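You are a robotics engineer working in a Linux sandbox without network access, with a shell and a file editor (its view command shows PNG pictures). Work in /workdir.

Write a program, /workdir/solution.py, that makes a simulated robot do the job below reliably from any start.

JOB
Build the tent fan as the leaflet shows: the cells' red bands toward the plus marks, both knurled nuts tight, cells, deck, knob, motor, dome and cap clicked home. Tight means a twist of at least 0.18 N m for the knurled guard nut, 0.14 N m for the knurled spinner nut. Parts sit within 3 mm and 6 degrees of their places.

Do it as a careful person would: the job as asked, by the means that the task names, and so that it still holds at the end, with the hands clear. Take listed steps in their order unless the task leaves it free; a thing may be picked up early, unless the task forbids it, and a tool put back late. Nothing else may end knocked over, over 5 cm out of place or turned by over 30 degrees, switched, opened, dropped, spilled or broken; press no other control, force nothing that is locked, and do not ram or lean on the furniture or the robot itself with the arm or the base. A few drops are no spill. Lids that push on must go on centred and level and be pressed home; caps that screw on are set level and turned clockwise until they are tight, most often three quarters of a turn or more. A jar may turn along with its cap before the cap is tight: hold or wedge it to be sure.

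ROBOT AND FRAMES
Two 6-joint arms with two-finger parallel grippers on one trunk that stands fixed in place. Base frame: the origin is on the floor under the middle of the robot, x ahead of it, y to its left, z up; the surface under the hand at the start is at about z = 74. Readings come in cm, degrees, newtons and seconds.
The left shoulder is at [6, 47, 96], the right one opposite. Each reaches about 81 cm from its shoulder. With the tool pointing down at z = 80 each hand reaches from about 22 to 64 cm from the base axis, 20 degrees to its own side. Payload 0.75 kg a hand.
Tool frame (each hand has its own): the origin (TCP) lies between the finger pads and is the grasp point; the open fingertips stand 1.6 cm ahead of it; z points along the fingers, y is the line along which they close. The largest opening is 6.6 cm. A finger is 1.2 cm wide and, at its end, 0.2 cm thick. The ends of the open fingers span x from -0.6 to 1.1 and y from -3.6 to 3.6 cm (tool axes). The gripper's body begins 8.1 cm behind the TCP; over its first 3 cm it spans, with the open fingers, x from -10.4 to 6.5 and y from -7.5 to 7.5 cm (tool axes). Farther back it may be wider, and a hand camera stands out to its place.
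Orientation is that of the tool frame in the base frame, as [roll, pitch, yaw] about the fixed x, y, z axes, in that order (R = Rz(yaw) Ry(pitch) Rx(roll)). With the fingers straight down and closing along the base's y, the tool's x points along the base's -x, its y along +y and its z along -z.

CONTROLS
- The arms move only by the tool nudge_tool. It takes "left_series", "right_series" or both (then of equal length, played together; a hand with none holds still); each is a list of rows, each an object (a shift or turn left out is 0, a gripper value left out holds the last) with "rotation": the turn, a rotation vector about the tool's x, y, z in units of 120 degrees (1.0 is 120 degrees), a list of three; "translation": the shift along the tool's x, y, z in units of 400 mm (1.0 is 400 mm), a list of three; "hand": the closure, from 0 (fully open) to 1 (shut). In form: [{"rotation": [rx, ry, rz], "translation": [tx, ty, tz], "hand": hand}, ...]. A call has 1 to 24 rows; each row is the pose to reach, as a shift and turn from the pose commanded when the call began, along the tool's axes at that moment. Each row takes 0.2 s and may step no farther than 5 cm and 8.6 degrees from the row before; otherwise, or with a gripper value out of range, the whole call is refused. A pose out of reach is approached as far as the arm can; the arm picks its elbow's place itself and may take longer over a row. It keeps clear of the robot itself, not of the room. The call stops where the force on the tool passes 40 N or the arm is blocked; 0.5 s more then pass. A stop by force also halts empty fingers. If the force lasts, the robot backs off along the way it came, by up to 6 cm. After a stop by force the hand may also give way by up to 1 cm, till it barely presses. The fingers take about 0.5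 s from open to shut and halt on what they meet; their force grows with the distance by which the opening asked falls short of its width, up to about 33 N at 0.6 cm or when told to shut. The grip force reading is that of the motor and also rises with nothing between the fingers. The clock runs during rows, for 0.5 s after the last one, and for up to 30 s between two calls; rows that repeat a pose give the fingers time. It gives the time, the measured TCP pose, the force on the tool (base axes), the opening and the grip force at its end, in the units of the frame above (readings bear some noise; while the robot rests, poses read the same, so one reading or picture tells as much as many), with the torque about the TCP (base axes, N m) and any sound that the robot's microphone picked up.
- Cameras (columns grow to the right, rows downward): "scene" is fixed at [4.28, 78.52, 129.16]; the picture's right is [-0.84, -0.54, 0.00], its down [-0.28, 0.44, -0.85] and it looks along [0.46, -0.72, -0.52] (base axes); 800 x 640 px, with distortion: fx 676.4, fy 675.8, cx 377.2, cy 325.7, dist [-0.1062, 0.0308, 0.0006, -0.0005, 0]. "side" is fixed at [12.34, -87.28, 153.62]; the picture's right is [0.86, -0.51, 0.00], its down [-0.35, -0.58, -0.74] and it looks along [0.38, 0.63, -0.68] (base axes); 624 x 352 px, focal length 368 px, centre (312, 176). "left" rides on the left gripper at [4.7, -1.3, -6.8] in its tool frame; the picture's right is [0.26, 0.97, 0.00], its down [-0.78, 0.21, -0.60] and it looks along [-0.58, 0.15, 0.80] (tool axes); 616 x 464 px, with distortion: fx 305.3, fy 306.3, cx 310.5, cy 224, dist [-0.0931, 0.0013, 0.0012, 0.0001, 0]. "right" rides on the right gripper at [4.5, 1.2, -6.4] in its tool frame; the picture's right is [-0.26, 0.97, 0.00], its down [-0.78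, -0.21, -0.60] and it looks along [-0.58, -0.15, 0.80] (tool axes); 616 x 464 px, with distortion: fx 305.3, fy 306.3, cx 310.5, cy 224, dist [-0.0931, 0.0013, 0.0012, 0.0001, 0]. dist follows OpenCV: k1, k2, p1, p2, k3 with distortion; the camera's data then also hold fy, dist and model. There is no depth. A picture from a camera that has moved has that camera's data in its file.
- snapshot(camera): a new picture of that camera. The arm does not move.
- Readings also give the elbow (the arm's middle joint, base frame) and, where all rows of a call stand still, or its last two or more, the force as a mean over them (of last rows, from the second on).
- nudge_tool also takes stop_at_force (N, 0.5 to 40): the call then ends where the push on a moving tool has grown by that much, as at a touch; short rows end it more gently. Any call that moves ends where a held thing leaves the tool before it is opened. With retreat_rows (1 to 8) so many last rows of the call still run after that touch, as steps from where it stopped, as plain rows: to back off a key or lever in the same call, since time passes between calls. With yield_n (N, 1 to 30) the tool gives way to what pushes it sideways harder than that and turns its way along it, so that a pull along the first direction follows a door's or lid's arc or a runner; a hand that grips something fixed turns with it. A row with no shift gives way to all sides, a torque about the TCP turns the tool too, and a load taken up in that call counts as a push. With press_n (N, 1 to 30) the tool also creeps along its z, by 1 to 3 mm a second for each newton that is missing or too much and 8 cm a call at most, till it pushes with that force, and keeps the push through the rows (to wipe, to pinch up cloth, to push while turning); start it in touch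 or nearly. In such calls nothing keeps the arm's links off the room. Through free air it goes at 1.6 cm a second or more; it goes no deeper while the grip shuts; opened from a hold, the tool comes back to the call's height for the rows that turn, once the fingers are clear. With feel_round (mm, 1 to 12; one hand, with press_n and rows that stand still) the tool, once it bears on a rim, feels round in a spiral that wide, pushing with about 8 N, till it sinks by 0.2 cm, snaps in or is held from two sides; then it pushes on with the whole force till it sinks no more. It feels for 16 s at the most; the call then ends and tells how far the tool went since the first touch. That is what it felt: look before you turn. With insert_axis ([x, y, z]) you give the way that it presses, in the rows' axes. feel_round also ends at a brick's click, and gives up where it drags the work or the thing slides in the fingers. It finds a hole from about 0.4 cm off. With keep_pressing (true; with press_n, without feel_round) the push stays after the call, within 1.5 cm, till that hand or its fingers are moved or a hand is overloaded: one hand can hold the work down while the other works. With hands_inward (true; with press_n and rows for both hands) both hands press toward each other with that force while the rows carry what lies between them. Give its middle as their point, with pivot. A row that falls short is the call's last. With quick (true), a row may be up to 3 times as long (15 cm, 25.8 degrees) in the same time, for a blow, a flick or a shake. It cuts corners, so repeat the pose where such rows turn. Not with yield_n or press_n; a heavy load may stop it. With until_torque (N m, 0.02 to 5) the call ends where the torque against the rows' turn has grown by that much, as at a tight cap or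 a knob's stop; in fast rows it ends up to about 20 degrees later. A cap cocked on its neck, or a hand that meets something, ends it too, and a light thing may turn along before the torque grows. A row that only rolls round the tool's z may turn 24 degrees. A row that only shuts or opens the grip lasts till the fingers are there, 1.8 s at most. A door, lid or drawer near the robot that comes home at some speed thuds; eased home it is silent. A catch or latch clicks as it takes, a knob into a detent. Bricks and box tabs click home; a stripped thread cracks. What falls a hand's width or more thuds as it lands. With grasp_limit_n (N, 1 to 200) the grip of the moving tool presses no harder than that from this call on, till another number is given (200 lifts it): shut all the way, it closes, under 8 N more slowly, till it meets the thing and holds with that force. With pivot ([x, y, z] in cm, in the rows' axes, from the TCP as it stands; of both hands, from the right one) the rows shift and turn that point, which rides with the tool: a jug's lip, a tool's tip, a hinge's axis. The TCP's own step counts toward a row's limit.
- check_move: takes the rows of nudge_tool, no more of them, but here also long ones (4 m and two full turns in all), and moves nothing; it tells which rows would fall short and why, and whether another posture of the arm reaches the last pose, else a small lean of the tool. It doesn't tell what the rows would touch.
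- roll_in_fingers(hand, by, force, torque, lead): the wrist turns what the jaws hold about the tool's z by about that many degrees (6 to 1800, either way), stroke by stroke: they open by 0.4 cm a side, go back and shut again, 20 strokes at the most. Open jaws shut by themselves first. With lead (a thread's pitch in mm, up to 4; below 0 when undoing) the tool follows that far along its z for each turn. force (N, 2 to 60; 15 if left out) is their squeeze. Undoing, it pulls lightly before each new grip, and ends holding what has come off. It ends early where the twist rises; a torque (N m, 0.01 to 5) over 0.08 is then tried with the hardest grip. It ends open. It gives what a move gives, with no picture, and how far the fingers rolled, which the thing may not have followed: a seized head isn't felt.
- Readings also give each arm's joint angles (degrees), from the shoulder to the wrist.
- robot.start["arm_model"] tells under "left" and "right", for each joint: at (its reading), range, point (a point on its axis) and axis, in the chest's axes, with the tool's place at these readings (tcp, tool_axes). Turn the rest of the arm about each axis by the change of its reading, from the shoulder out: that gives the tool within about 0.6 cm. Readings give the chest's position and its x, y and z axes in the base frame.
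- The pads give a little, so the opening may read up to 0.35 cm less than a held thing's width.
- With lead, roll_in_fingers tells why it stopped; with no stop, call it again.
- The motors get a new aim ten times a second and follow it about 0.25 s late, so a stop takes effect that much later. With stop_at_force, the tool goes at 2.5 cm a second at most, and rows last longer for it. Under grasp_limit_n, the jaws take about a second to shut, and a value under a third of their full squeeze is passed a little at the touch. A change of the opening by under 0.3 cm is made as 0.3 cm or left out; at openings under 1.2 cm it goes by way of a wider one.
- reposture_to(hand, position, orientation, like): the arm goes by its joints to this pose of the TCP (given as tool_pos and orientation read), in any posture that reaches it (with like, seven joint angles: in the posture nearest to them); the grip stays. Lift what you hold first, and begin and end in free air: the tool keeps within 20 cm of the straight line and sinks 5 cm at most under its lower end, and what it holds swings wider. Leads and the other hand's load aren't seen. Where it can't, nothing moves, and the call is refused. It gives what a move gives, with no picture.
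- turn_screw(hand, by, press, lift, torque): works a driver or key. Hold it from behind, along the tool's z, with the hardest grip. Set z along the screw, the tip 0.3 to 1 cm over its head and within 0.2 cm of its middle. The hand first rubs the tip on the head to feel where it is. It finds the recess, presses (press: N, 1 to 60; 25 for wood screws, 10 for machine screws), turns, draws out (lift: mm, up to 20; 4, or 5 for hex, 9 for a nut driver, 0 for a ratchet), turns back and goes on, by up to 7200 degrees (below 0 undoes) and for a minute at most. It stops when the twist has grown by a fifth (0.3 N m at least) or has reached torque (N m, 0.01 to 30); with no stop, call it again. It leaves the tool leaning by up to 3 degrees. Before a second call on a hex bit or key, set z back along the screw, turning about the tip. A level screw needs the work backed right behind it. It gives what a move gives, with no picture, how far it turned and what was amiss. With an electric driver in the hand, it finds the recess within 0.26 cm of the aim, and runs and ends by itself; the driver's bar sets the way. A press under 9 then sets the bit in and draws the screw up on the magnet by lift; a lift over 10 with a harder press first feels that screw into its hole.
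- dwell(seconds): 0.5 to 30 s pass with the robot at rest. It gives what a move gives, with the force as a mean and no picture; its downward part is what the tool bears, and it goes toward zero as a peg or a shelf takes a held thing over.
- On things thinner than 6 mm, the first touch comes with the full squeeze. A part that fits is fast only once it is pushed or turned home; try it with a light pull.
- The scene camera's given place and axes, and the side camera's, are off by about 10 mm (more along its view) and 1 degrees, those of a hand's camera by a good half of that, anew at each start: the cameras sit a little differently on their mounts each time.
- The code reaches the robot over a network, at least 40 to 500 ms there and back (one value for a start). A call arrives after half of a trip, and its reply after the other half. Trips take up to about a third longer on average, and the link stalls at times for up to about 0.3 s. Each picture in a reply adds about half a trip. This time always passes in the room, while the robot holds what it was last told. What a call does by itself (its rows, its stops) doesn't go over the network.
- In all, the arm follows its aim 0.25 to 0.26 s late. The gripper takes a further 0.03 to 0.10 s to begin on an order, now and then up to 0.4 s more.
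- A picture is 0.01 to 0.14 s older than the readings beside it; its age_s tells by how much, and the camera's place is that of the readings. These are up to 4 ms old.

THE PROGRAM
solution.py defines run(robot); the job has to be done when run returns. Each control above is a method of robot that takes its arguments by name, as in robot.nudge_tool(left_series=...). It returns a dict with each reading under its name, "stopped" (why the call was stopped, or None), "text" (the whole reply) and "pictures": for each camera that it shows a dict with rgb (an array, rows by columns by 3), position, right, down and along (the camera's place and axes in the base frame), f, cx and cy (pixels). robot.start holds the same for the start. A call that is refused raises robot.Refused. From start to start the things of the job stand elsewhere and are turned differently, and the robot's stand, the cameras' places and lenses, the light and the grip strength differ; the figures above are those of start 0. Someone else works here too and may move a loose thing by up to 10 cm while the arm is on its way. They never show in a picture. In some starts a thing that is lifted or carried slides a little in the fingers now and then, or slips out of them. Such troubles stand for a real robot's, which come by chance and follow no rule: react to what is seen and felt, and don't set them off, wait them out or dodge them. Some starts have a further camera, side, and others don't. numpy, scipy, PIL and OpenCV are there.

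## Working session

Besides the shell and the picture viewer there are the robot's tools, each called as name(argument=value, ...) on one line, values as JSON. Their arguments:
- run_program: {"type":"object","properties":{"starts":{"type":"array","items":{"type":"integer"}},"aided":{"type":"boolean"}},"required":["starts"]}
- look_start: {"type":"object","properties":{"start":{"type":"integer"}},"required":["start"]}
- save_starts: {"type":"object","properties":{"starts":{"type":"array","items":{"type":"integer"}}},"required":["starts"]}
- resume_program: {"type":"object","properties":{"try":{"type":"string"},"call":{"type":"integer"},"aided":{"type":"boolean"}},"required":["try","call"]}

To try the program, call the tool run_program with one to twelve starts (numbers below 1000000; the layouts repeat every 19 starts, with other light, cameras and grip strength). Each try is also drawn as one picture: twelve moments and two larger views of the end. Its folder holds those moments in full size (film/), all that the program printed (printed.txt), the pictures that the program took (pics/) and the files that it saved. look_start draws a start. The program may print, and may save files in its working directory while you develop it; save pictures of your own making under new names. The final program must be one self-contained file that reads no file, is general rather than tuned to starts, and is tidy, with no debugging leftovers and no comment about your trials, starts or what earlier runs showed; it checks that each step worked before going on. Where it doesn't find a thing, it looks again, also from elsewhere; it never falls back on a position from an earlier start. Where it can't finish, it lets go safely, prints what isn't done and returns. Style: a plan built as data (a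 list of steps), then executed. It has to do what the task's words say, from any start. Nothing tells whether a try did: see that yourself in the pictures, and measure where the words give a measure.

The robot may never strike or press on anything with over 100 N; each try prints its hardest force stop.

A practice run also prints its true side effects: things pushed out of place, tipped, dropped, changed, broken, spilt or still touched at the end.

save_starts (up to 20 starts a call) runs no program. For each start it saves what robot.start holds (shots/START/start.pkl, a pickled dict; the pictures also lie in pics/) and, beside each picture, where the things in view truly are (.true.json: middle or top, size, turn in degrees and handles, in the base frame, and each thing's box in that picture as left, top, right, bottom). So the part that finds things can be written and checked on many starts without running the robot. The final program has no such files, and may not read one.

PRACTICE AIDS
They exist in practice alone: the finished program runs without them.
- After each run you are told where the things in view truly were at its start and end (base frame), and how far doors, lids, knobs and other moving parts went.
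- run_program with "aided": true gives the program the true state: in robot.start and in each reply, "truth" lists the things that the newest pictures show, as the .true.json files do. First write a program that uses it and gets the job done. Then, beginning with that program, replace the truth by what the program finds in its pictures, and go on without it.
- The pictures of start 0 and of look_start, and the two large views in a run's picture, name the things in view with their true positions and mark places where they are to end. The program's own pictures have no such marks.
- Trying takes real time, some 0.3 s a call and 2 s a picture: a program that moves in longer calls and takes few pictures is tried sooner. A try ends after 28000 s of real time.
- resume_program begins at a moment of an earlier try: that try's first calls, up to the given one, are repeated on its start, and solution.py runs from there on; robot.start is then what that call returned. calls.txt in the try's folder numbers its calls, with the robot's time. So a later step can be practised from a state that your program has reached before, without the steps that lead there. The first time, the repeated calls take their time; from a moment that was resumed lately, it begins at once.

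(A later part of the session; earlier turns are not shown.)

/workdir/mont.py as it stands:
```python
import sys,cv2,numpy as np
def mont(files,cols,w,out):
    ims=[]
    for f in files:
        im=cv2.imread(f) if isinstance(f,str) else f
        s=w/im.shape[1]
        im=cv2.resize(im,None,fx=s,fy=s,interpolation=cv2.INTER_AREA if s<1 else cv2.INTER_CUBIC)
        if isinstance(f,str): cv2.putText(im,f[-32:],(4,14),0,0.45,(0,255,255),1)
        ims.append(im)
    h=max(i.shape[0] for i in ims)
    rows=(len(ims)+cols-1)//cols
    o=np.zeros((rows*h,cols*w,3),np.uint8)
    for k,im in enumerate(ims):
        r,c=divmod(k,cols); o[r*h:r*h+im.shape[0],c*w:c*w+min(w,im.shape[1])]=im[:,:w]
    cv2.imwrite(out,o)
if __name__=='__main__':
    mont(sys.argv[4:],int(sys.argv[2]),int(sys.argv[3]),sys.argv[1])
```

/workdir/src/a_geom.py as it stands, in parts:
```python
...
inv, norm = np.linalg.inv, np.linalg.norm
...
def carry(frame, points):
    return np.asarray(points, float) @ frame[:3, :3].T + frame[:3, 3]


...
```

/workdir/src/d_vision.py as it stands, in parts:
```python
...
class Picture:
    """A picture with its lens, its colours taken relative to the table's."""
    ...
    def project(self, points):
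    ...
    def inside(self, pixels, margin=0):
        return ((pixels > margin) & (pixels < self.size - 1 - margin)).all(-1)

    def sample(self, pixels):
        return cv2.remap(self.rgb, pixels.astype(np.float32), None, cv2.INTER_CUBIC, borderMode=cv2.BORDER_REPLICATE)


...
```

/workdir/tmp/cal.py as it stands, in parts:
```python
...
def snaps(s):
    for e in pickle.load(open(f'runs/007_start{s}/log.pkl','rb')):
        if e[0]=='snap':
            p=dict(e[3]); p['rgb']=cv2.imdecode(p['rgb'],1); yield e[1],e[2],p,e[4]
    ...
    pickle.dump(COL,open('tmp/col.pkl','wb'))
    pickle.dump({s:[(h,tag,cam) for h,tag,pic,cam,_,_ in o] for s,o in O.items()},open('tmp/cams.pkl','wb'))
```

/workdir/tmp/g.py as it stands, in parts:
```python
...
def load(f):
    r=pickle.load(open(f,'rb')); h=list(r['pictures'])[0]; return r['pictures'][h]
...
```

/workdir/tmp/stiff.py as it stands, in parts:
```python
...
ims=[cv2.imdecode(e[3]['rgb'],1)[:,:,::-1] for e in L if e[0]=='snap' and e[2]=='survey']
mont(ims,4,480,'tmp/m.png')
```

```bash
cd /workdir && cat > tmp/mosaic.py <<'E'
from cal import *
C=pickle.load(open('tmp/cams.pkl','rb')); ims=[]
for s in range(10):
    gx,gy=np.meshgrid(np.arange(15,90,0.25),np.arange(80,-80,-0.25)); P=np.stack([gx,gy,0*gx+74],-1).reshape(-1,3)
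    best=np.full(len(P),-1e3); out=np.zeros((len(P),3))
    for (h,tag,p,r),(_,_,cam) in zip(snaps(s),C[s]):
        if tag!='survey': continue
        pic=Picture(p); c=carry(inv(cam),P); px=pic.project(c); col=pic.sample(px.reshape(*gx.shape,2)).reshape(-1,3)
        sc=-norm(P-cam[:3,3],axis=1)-100*((col.mean(1)<45)&(px[:,1]>110)); ok=pic.inside(px,1)&(c[:,2]>0.6*norm(c,axis=1))&(sc>best)
        best[ok]=sc[ok]; out[ok]=col[ok]
    im=np.clip(out,0,255).astype(np.uint8).reshape(*gx.shape,3)[:,:,::-1].copy()
    for x in range(20,90,10): cv2.line(im,((x-15)*4,0),((x-15)*4,640),(0,255,255) if x in(30,70) else (90,90,90),1)
    cv2.putText(im,str(s),(2,20),0,0.7,(0,0,255),2); ims.append(im)
mont(ims,5,360,'tmp/m.png')
E
./py tmp/mosaic.py
```

```text
(no output)
```

View /workdir/tmp/m.png

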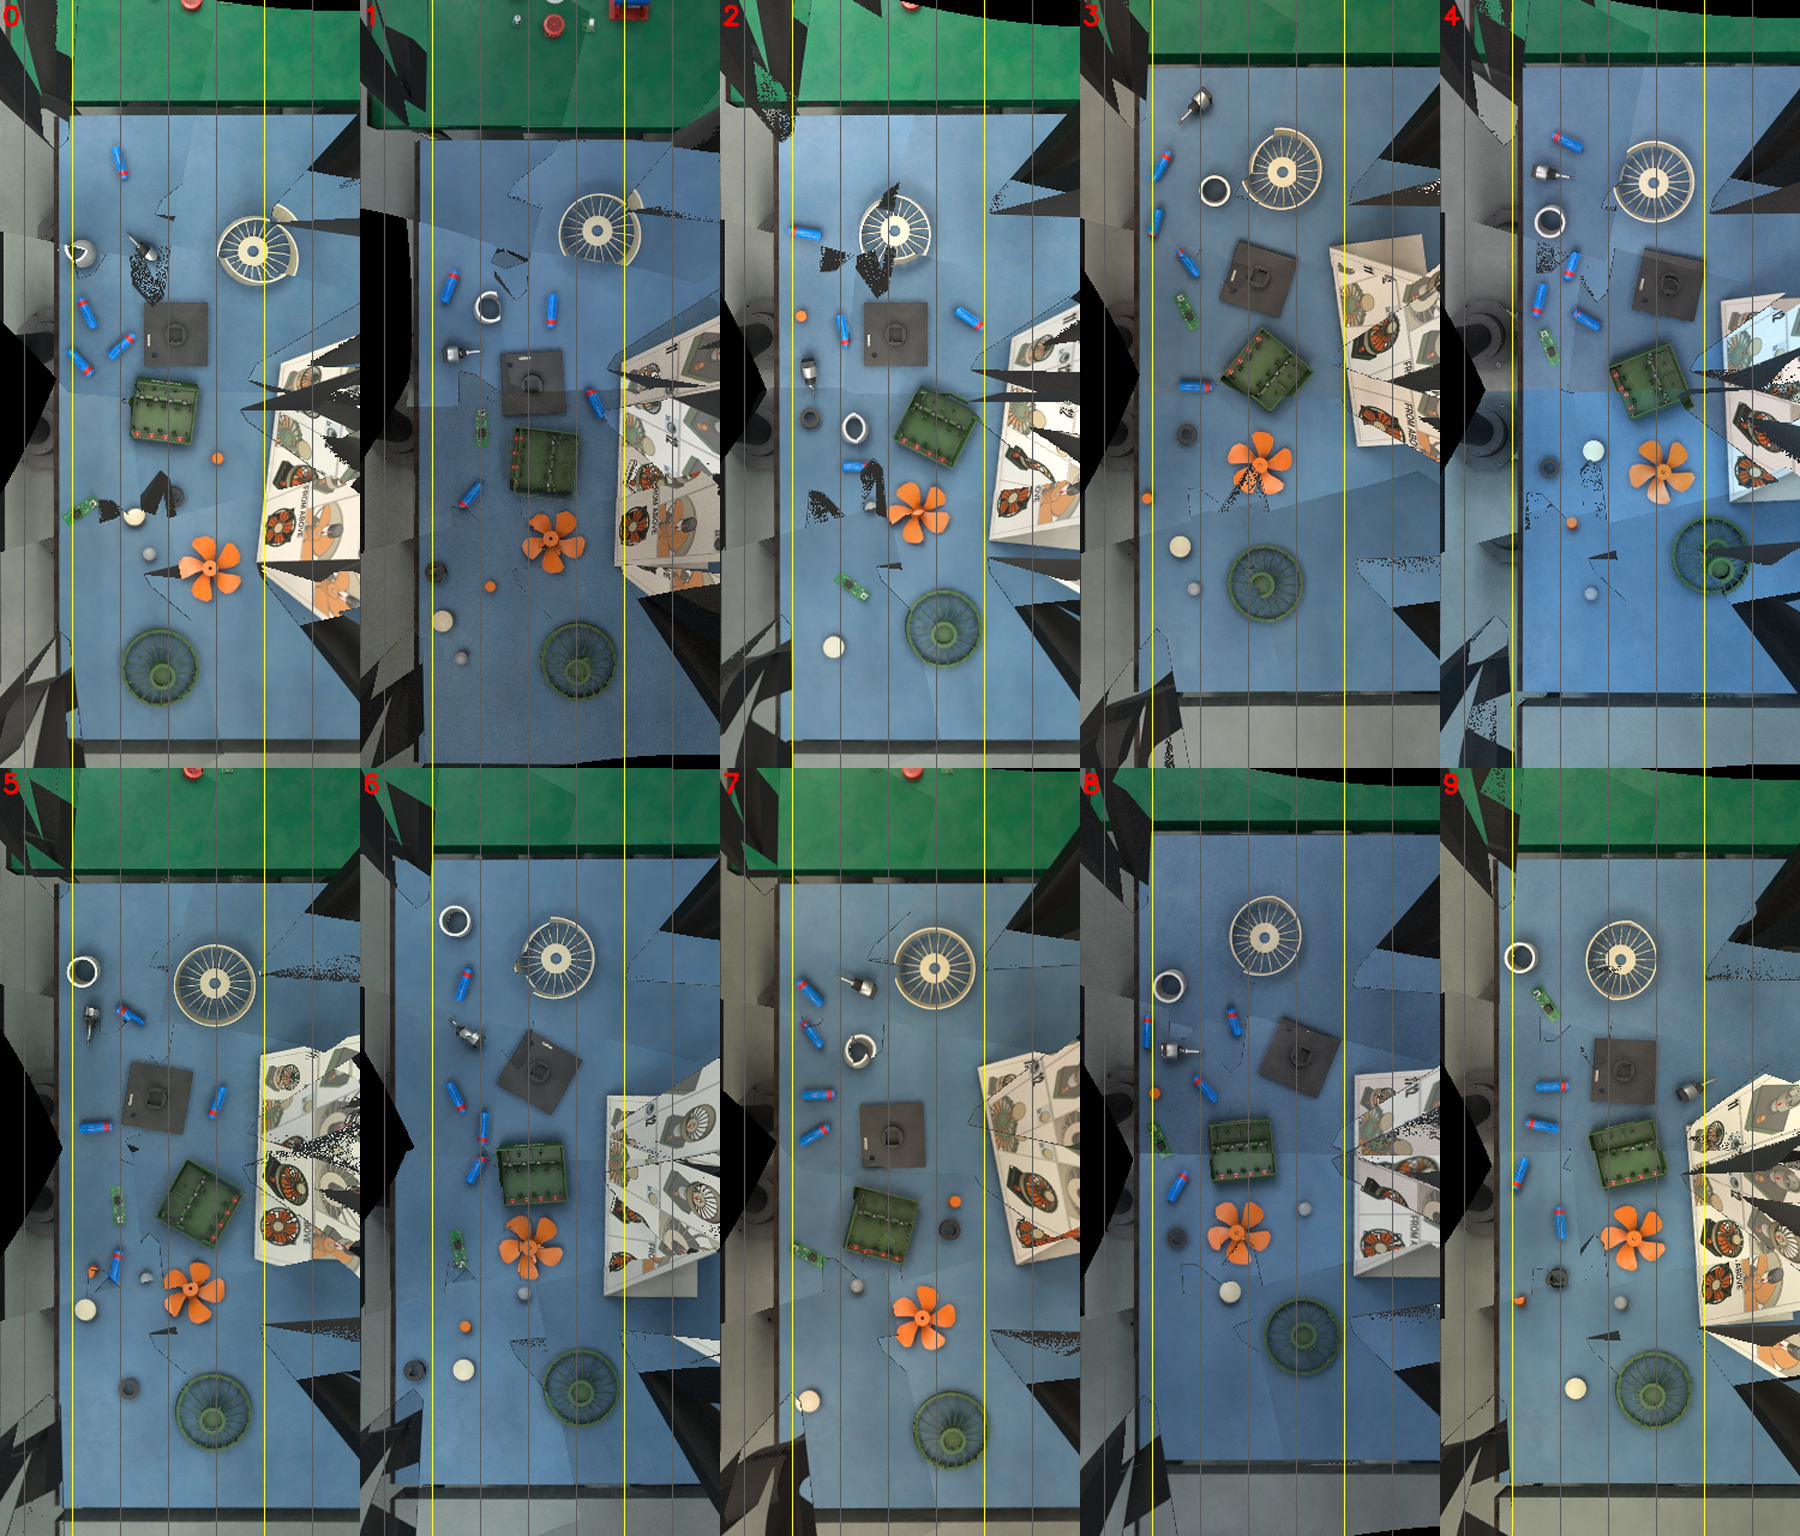

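```bash
cd /workdir && cat > tmp/st.py <<'E'
from dev import *
L=pickle.load(open('runs/006_start12/log.pkl','rb'))
S=[l for l in L if l[0]=='step']; q0=S[0][2].copy(); q0[0]-=0.3
im=np.full((1200,1600,3),255,np.uint8)
cols=[(0,0,255),(0,160,0),(255,0,0),(0,160,200),(200,0,200),(0,0,0)]
for k in range(6):
    y0=100+200*k; cv2.line(im,(0,y0),(1600,y0),(200,200,200))
    for d in(-1,1): cv2.line(im,(0,y0-d*25),(1600,y0-d*25),(230,230,230))
    for arr,c in ((np.array([l[2][k]-q0[k] for l in S]),(170,170,170)),(np.array([l[3][k]-q0[k] for l in S]),cols[k])):
        P=np.stack([np.arange(len(S))*8+20,y0-arr*25],1).astype(int); cv2.polylines(im,[P],False,c,1)
        for p in P: cv2.circle(im,tuple(p),2,c,-1)
cv2.imwrite('tmp/m.png',im)
E
./py tmp/st.py
```

```text
(no output)
```

View /workdir/tmp/m.png

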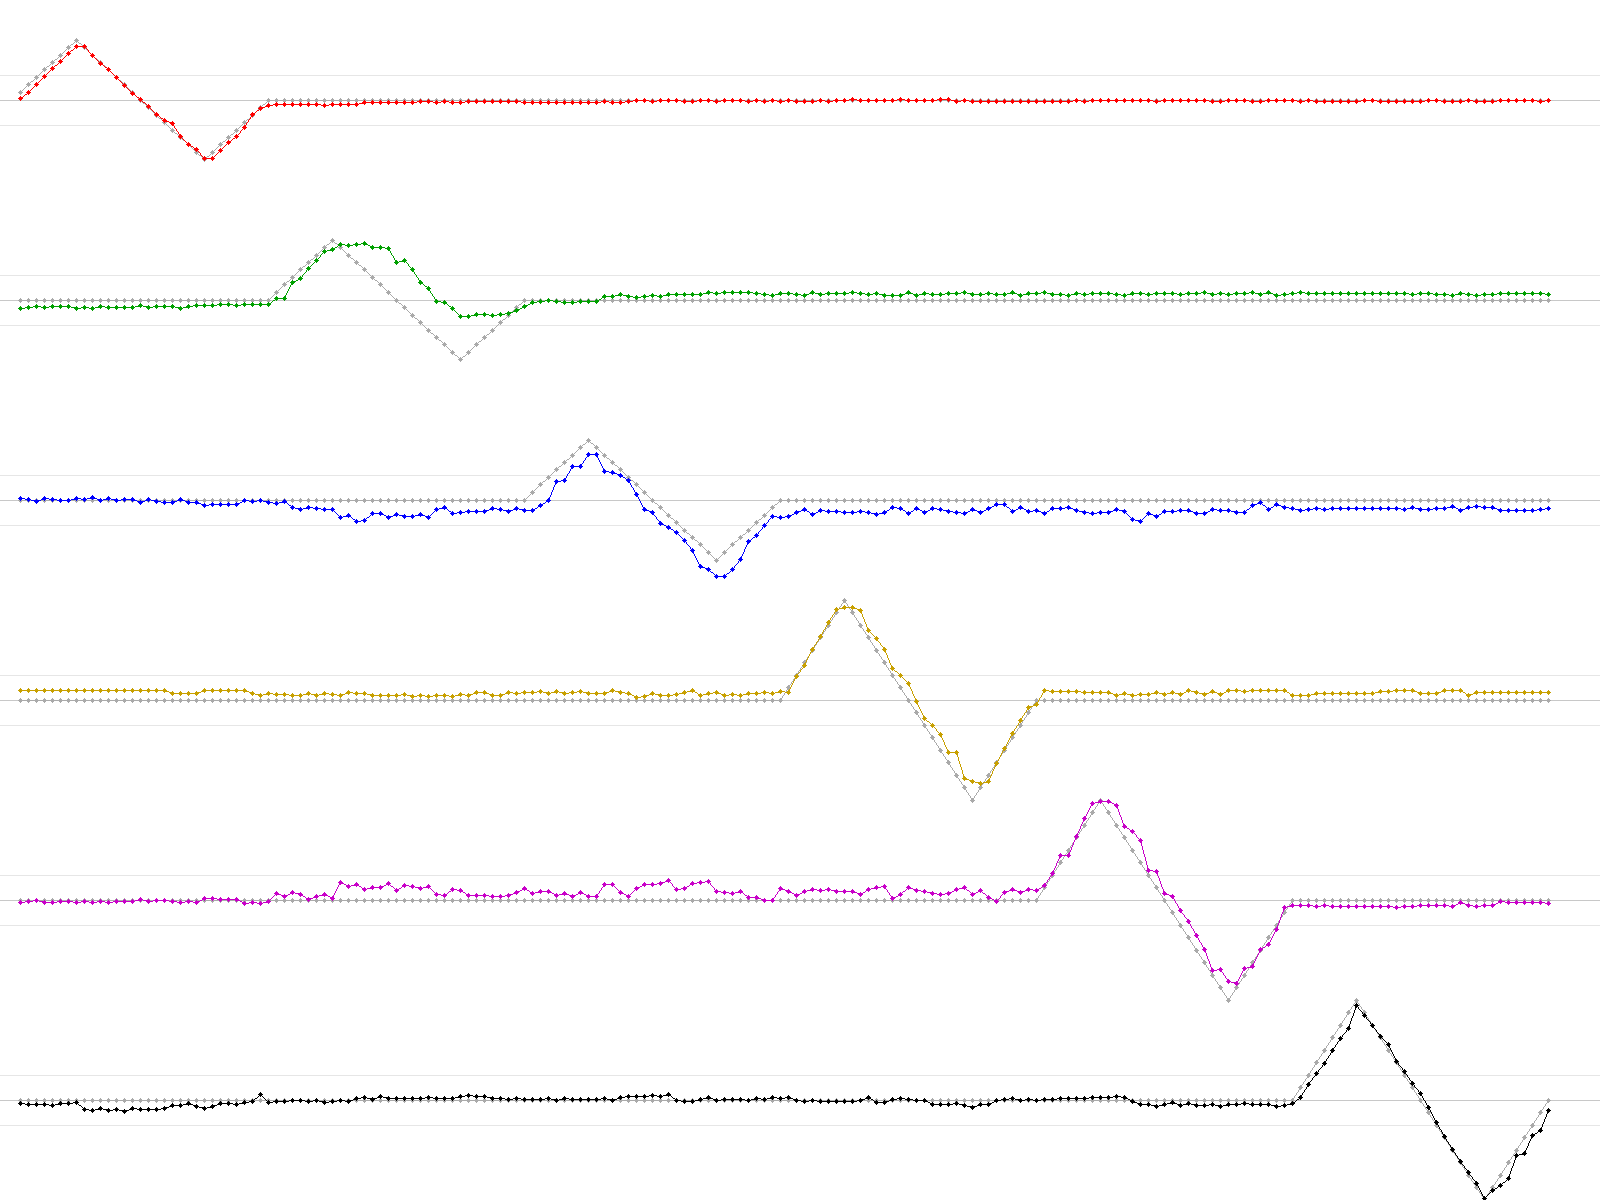

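```bash
cd /workdir && ls -la . src tmp && wc -l src/*.py && cat dev.py && cat src/a_geom.py src/b_mesh.py
```

```text
.:
total 64
drwxr-xr-x  8 agent agent  4096 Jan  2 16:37 .
drwxr-xr-x 22 root  root   4096 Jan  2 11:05 ..
-rw-r--r--  1 agent agent   200 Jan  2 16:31 crop.py
-rw-r--r--  1 agent agent  1437 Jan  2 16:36 dev.py
-rw-r--r--  1 agent agent   713 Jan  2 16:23 mont.py
drwxr-xr-x  2 agent agent  4096 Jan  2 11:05 pics
-rwxr-xr-x  1 agent agent   116 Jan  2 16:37 py
drwxr-xr-x 17 agent agent  4096 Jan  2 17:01 runs
drwxr-xr-x 21 agent agent  4096 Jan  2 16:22 shots
-rw-r--r--  1 agent agent 14149 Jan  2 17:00 solution.py
drwxr-xr-x  2 agent agent  4096 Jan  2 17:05 src
drwxr-xr-x  3 agent agent  4096 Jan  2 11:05 start0
drwxr-xr-x  2 agent agent  4096 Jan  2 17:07 tmp

src:
total 60
drwxr-xr-x 2 agent agent 4096 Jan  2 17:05 .
drwxr-xr-x 8 agent agent 4096 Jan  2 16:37 ..
-rw-r--r-- 1 agent agent 2113 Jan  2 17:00 a_geom.py
-rw-r--r-- 1 agent agent 6712 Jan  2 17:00 b_mesh.py
-rw-r--r-- 1 agent agent 4747 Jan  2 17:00 c_parts.py
-rw-r--r-- 1 agent agent 8974 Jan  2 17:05 d_vision.py
-rw-r--r-- 1 agent agent 2421 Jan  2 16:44 e_arm.py
-rw-r--r-- 1 agent agent 5318 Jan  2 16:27 ex_lib.py
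-rw-r--r-- 1 agent agent 6804 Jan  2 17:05 f_belief.py

tmp:
total 14892
drwxr-xr-x 2 agent agent    4096 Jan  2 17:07 .
drwxr-xr-x 8 agent agent    4096 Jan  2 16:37 ..
-rw-r--r-- 1 agent agent   29652 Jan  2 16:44 basefits.pkl
-rw-r--r-- 1 agent agent    3464 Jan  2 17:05 cal.py
-rw-r--r-- 1 agent agent     717 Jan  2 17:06 cal2.py
-rw-r--r-- 1 agent agent    1978 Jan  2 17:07 cal3.py
-rw-r--r-- 1 agent agent   37978 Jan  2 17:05 cams.pkl
-rw-r--r-- 1 agent agent 7629188 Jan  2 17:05 col.pkl
-rw-r--r-- 1 agent agent     339 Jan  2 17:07 colst.py
-rw-r--r-- 1 agent agent    2268 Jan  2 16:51 dome.py
-rw-r--r-- 1 agent agent     735 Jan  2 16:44 err.py
-rw-r--r-- 1 agent agent    1867 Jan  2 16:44 err2.py
-rw-r--r-- 1 agent agent  159070 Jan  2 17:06 errs.pkl
-rw-r--r-- 1 agent agent    2903 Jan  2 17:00 exp1.py
-rw-r--r-- 1 agent agent    2069 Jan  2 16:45 fing.py
-rw-r--r-- 1 agent agent    2270 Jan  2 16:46 fing2.py
-rw-r--r-- 1 agent agent    1348 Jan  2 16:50 fitall.py
-rw-r--r-- 1 agent agent    3563 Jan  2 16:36 fitdims.py
-rw-r--r-- 1 agent agent    1008 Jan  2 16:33 g.py
-rw-r--r-- 1 agent agent    1552 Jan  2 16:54 lay.py
-rw-r--r-- 1 agent agent   64786 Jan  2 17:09 m.png
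-rw-r--r-- 1 agent agent 3987598 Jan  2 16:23 m1.png
-rw-r--r-- 1 agent agent 3228358 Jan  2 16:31 m2.png
-rw-r--r-- 1 agent agent     931 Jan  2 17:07 mosaic.py
-rw-r--r-- 1 agent agent    1837 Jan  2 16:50 prop.py
-rw-r--r-- 1 agent agent    4748 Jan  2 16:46 shapes0.py
-rw-r--r-- 1 agent agent     699 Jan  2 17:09 st.py
-rw-r--r-- 1 agent agent    1141 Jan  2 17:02 stiff.py
-rw-r--r-- 1 agent agent     693 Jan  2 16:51 v.py
-rw-r--r-- 1 agent agent     669 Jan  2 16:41 z.py
   88 src/a_geom.py
  122 src/b_mesh.py
   98 src/c_parts.py
  149 src/d_vision.py
   57 src/e_arm.py
  107 src/ex_lib.py
  158 src/f_belief.py
  779 total
import sys, os, pickle, glob, json, time
import numpy as np, cv2
sys.path.insert(0,'/workdir')
from mont import mont
np.set_printoptions(precision=2, suppress=True, linewidth=170)
def source(letters='abcdefghijklmn'):
    return ''.join(open(f).read() for f in sorted(glob.glob('/workdir/src/?_*.py')) if os.path.basename(f)[0] in letters)
def use(g,letters='abcdefghijklmn'):
    for f in sorted(glob.glob('/workdir/src/?_*.py')):
        if os.path.basename(f)[0] in letters: exec(compile(open(f).read(),f,'exec'),g)
def loadpic(f):
    if f.endswith('.pkl'):
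        r=pickle.load(open(f,'rb')); return list(r['pictures'].values())[0]
    d=json.load(open(f[:-4]+'.json')); d['rgb']=cv2.imread(f)[:,:,::-1].copy(); return d
def draw(pic,outs,scale=2,box=None,gamma=0.75):
    im=cv2.resize((255*(pic.rgb[:,:,::-1]/255)**gamma).astype(np.uint8),None,fx=scale,fy=scale,interpolation=cv2.INTER_CUBIC)
    allp=[]
    for o,fr in outs:
        if not o.count: continue
        px=pic.project(o.points@fr[:3,:3].T+fr[:3,3]); r,w,_=o.pull(fr,0.8); allp.append(px)
        for p,ww in zip(px,w):
            c=(0,255,0) if ww>0.5 else (0,0,255)
            cv2.circle(im,tuple(((p+0.5)*scale*16-8).astype(int)),14,c,-1,cv2.LINE_AA,4)
    if box and allp:
        P=np.concatenate(allp); c=(P.min(0)+P.max(0))/2*scale; h=int(((P.max(0)-P.min(0)).max()/2+box)*scale)
        im=cv2.getRectSubPix(im,(2*h,2*h),tuple(np.round(c)))
    return im
import math
from collections import namedtuple

import cv2
import numpy as np
from scipy.spatial.transform import Rotation

# ---------------------------------------------------------------- geometry
# Lengths are in cm. A pose is a 4 x 4 matrix; a step is (shift, rotation vector).

X, Y, Z = np.eye(3)
inv, norm = np.linalg.inv, np.linalg.norm


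def unit(v):
    return np.asarray(v, float) / norm(v)


def spin(vector):
    return cv2.Rodrigues(np.asarray(vector, float))[0]


def spin_vector(matrix):
    return Rotation.from_matrix(matrix[:3, :3]).as_rotvec()


def pose(place=(0, 0, 0), axes=None, yaw=0.0):
    out = np.eye(4)
    out[:3, :3] = spin(Z * math.radians(yaw)) @ (np.eye(3) if axes is None else axes)
    out[:3, 3] = place
    return out


def turn(axis, degrees):
    return pose(axes=spin(unit(axis) * math.radians(degrees)))


def step_pose(step):
    return pose(step[:3], spin(step[3:6]))


def pose_step(frame):
    return np.concatenate([frame[:3, 3], spin_vector(frame)])


def adjoint(frame):
    """Turns a step in the frame's own axes into the same step in its parent's axes."""
    out = np.zeros((6, 6))
    out[:3, :3] = out[3:, 3:] = frame[:3, :3]
    out[:3, 3:] = np.cross(frame[:3, 3], frame[:3, :3].T).T
    return out


def shifted(frame, by):
    return pose(by) @ frame


def carry(frame, points):
    return np.asarray(points, float) @ frame[:3, :3].T + frame[:3, 3]


def yaw_of(vector):
    return math.degrees(math.atan2(vector[1], vector[0]))


def wrap(degrees, period=360.0):
    return (degrees + period / 2) % period - period / 2


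def angle(a, b):
    return math.degrees(math.atan2(norm(np.cross(a, b)), np.dot(a, b)))


def aligning(a, b):
    """The smallest rotation that takes direction a to direction b."""
    axis = np.cross(a, b)
    return spin(axis / max(norm(axis), 1e-12) * math.radians(angle(a, b)))


def gap(a, b):
    """Distance and angle (degrees) between two poses."""
    step = pose_step(inv(a) @ b)
    return norm(step[:3]), math.degrees(norm(step[3:]))


def blend(a, b, share):
    return a @ step_pose(pose_step(inv(a) @ b) * share)


# ---------------------------------------------------------------- meshes

# Colours as log RGB relative to the table, and how far the brightness may stray.
COLOURS = {
    "table": ((0.0, 0.0, 0.0), 0.45), "green": ((-0.25, -0.25, -0.85), 0.45),
    "black": ((-0.3, -0.6, -0.8), 0.7), "finger": ((-0.9, -1.2, -1.4), 0.8),
    "cream": ((0.8, 0.5, 0.15), 0.35), "white": ((0.75, 0.45, 0.25), 0.4),
    "orange": ((0.9, 0.05, -0.9), 0.4), "blue": ((-0.9, -0.1, 0.25), 0.4),
    "red": ((0.6, -0.9, -1.1), 0.4), "grey": ((0.45, 0.2, 0.0), 0.45),
    "board": ((-0.5, 0.0, -0.8), 0.4), "steel": ((0.35, 0.15, 0.0), 0.9),
}
PAINT = {name: index for index, name in enumerate(COLOURS)}


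class Shape:
    """A mesh of flat quadrangles with the edges by which it is tracked."""

    def __init__(self):
        self.points, self.faces, self.paints, self.edges = [], [], [], []

    def solid(self, points, faces, paints, tracked=True):
        first, first_face, open_edges = len(self.points), len(self.faces), {}
        self.points += [tuple(p) for p in points]
        for index, face in enumerate(faces):
            face = [first + corner for corner in face]
            self.faces.append(face + face[-1:] * (4 - len(face)))
            self.paints.append(PAINT[paints if isinstance(paints, str) else paints[index]])
            for a, b in zip(face, face[1:] + face[:1]) if tracked else ():
                if (b, a) in open_edges:
                    self.edges.append((a, b, first_face + index, open_edges.pop((b, a))))
                else:
                    open_edges[a, b] = first_face + index
        return self

    def loft(self, loops, paints, tracked=True, closed=False):
        """Joins anticlockwise loops that run up the outside; the ends are capped or joined."""
        size, count = len(loops[0]), len(loops)
        paints = [paints] * (count + 1) if isinstance(paints, str) else paints
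        points, faces, colours = list(np.concatenate(loops)), [], []
        for level in range(count if closed else count - 1):
            low, high = level * size, (level + 1) % count * size
            faces += [(low + k, low + (k + 1) % size, high + (k + 1) % size, high + k) for k in range(size)]
            colours += [paints[level]] * size
        for level, order in () if closed else ((0, -1), (count - 1, 1)):
            points.append(np.mean(loops[level], axis=0))
            faces += [(len(points) - 1, level * size + k, level * size + (k + 1) % size)[::order]
                      for k in range(size)]
            colours += [paints[min(level, count - 2)]] * size
        return self.solid(points, faces, colours, tracked)

    def lathe(self, profile, paints, at=(0, 0), sides=32, **how):
        angles = np.arange(sides) * 2 * math.pi / sides
        ring = np.stack([np.cos(angles), np.sin(angles), 0 * angles], 1) * (1 + (math.pi / sides) ** 2 / 3)
        return self.loft([ring * r + (*at, z) for r, z in profile], paints, **how)

    def square(self, profile, paints, corner=0.0, **how):
        """Like lathe, for a square section with cut corners."""
        def loop(r, z):
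            c = max(corner - (profile[0][0] - r) * 0.6, 0.01) if corner else 0
            quarter = [(r, r - c, z), (r - c, r, z)] if corner else [(r, r, z)]
            return np.concatenate([carry(turn(Z, 90 * k), quarter) for k in range(4)])
        return self.loft([loop(r, z) for r, z in profile], paints, **how)

    def spokes(self, path, thickness, paint):
        """Twenty wires along a path of (radius, height)."""
        path = np.array([(r, 0, z) for r, z in path])
        loops = [[point + thickness * (math.cos(a) * Y + math.sin(a) * np.cross(unit(ahead), Y))
                  for a in np.radians(range(0, 360, 60))] for point, ahead in zip(path, np.gradient(path, axis=0))]
        for yaw in range(0, 360, 18):
            self.loft([carry(turn(Z, yaw), loop) for loop in loops], paint)
        return self

    def box(self, xs, ys, zs, paint, tracked=True):
        points = [(x, y, z) for z in zs for y in ys for x in xs]
        faces = [(0, 2, 3, 1), (4, 5, 7, 6), (0, 1, 5, 4), (2, 6, 7, 3), (0, 4, 6, 2), (1, 3, 7, 5)]
        return self.solid(points, faces, paint, tracked)

    def done(self):
        self.points, self.faces = np.array(self.points, float), np.array(self.faces)
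        self.paints, self.edges = np.array(self.paints), np.array(self.edges, int).reshape(-1, 4)
        corners = self.points[self.faces]
        normals = np.cross(corners[:, 2] - corners[:, 0], corners[:, 3] - corners[:, 1])
        self.normals = normals / np.maximum(norm(normals, axis=1, keepdims=True), 1e-12)
        one, other = self.edges[:, 2], self.edges[:, 3]
        convex = ((corners[other].mean(1) - corners[one].mean(1)) * self.normals[one]).sum(1) < 0
        self.sharp = (convex & ((self.normals[one] * self.normals[other]).sum(1) < 0.6)
                      | (self.paints[one] != self.paints[other]))
        self.middle = (self.points.min(0) + self.points.max(0)) / 2
        self.radius = norm(self.points - self.middle, axis=1).max()
        return self

    def facing(self, frame):
        """Which faces show to an eye at the origin of the frame in which the shape has this pose."""
        eye = inv(frame)[:3, 3]
        return ((eye - self.points[self.faces[:, 0]]) * self.normals).sum(1) > 0


def cast(rays, bodies):
    """Depth, paint, normal and body index met by rays from the origin; bodies are (shape, pose)."""
    count = len(rays)
    depth, paint = np.full(count, 1e3), np.zeros(count, int)
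    normal, owner = np.zeros((count, 3)), np.full(count, -1)
    rays, headings = rays.astype(np.float32), rays / norm(rays, axis=1, keepdims=True)
    for index, (shape, frame) in enumerate(bodies):
        near = np.flatnonzero(norm(np.cross(headings, carry(frame, shape.middle)), axis=1) < shape.radius)
        if not len(near):
            continue
        shown = np.flatnonzero(shape.facing(frame))
        corners = carry(frame, shape.points)[shape.faces[shown]]
        sides = np.cross(np.roll(corners, -1, 1), corners).astype(np.float32)
        ray, face = np.nonzero(np.logical_and.reduce([rays[near] @ sides[:, k].T >= 0 for k in range(4)]))
        ray = near[ray]
        normals = shape.normals[shown[face]] @ frame[:3, :3].T
        far = (corners[face, 0] * normals).sum(1) / np.minimum((rays[ray] * normals).sum(1), -1e-9)
        order = np.argsort(-far)
        order = order[(far[order] > 0) & (far[order] < depth[ray[order]])]
        hit = ray[order]
        depth[hit], paint[hit] = far[order], shape.paints[shown[face[order]]]
        normal[hit], owner[hit] = normals[order], index
    return depth, paint, normal, owner
```

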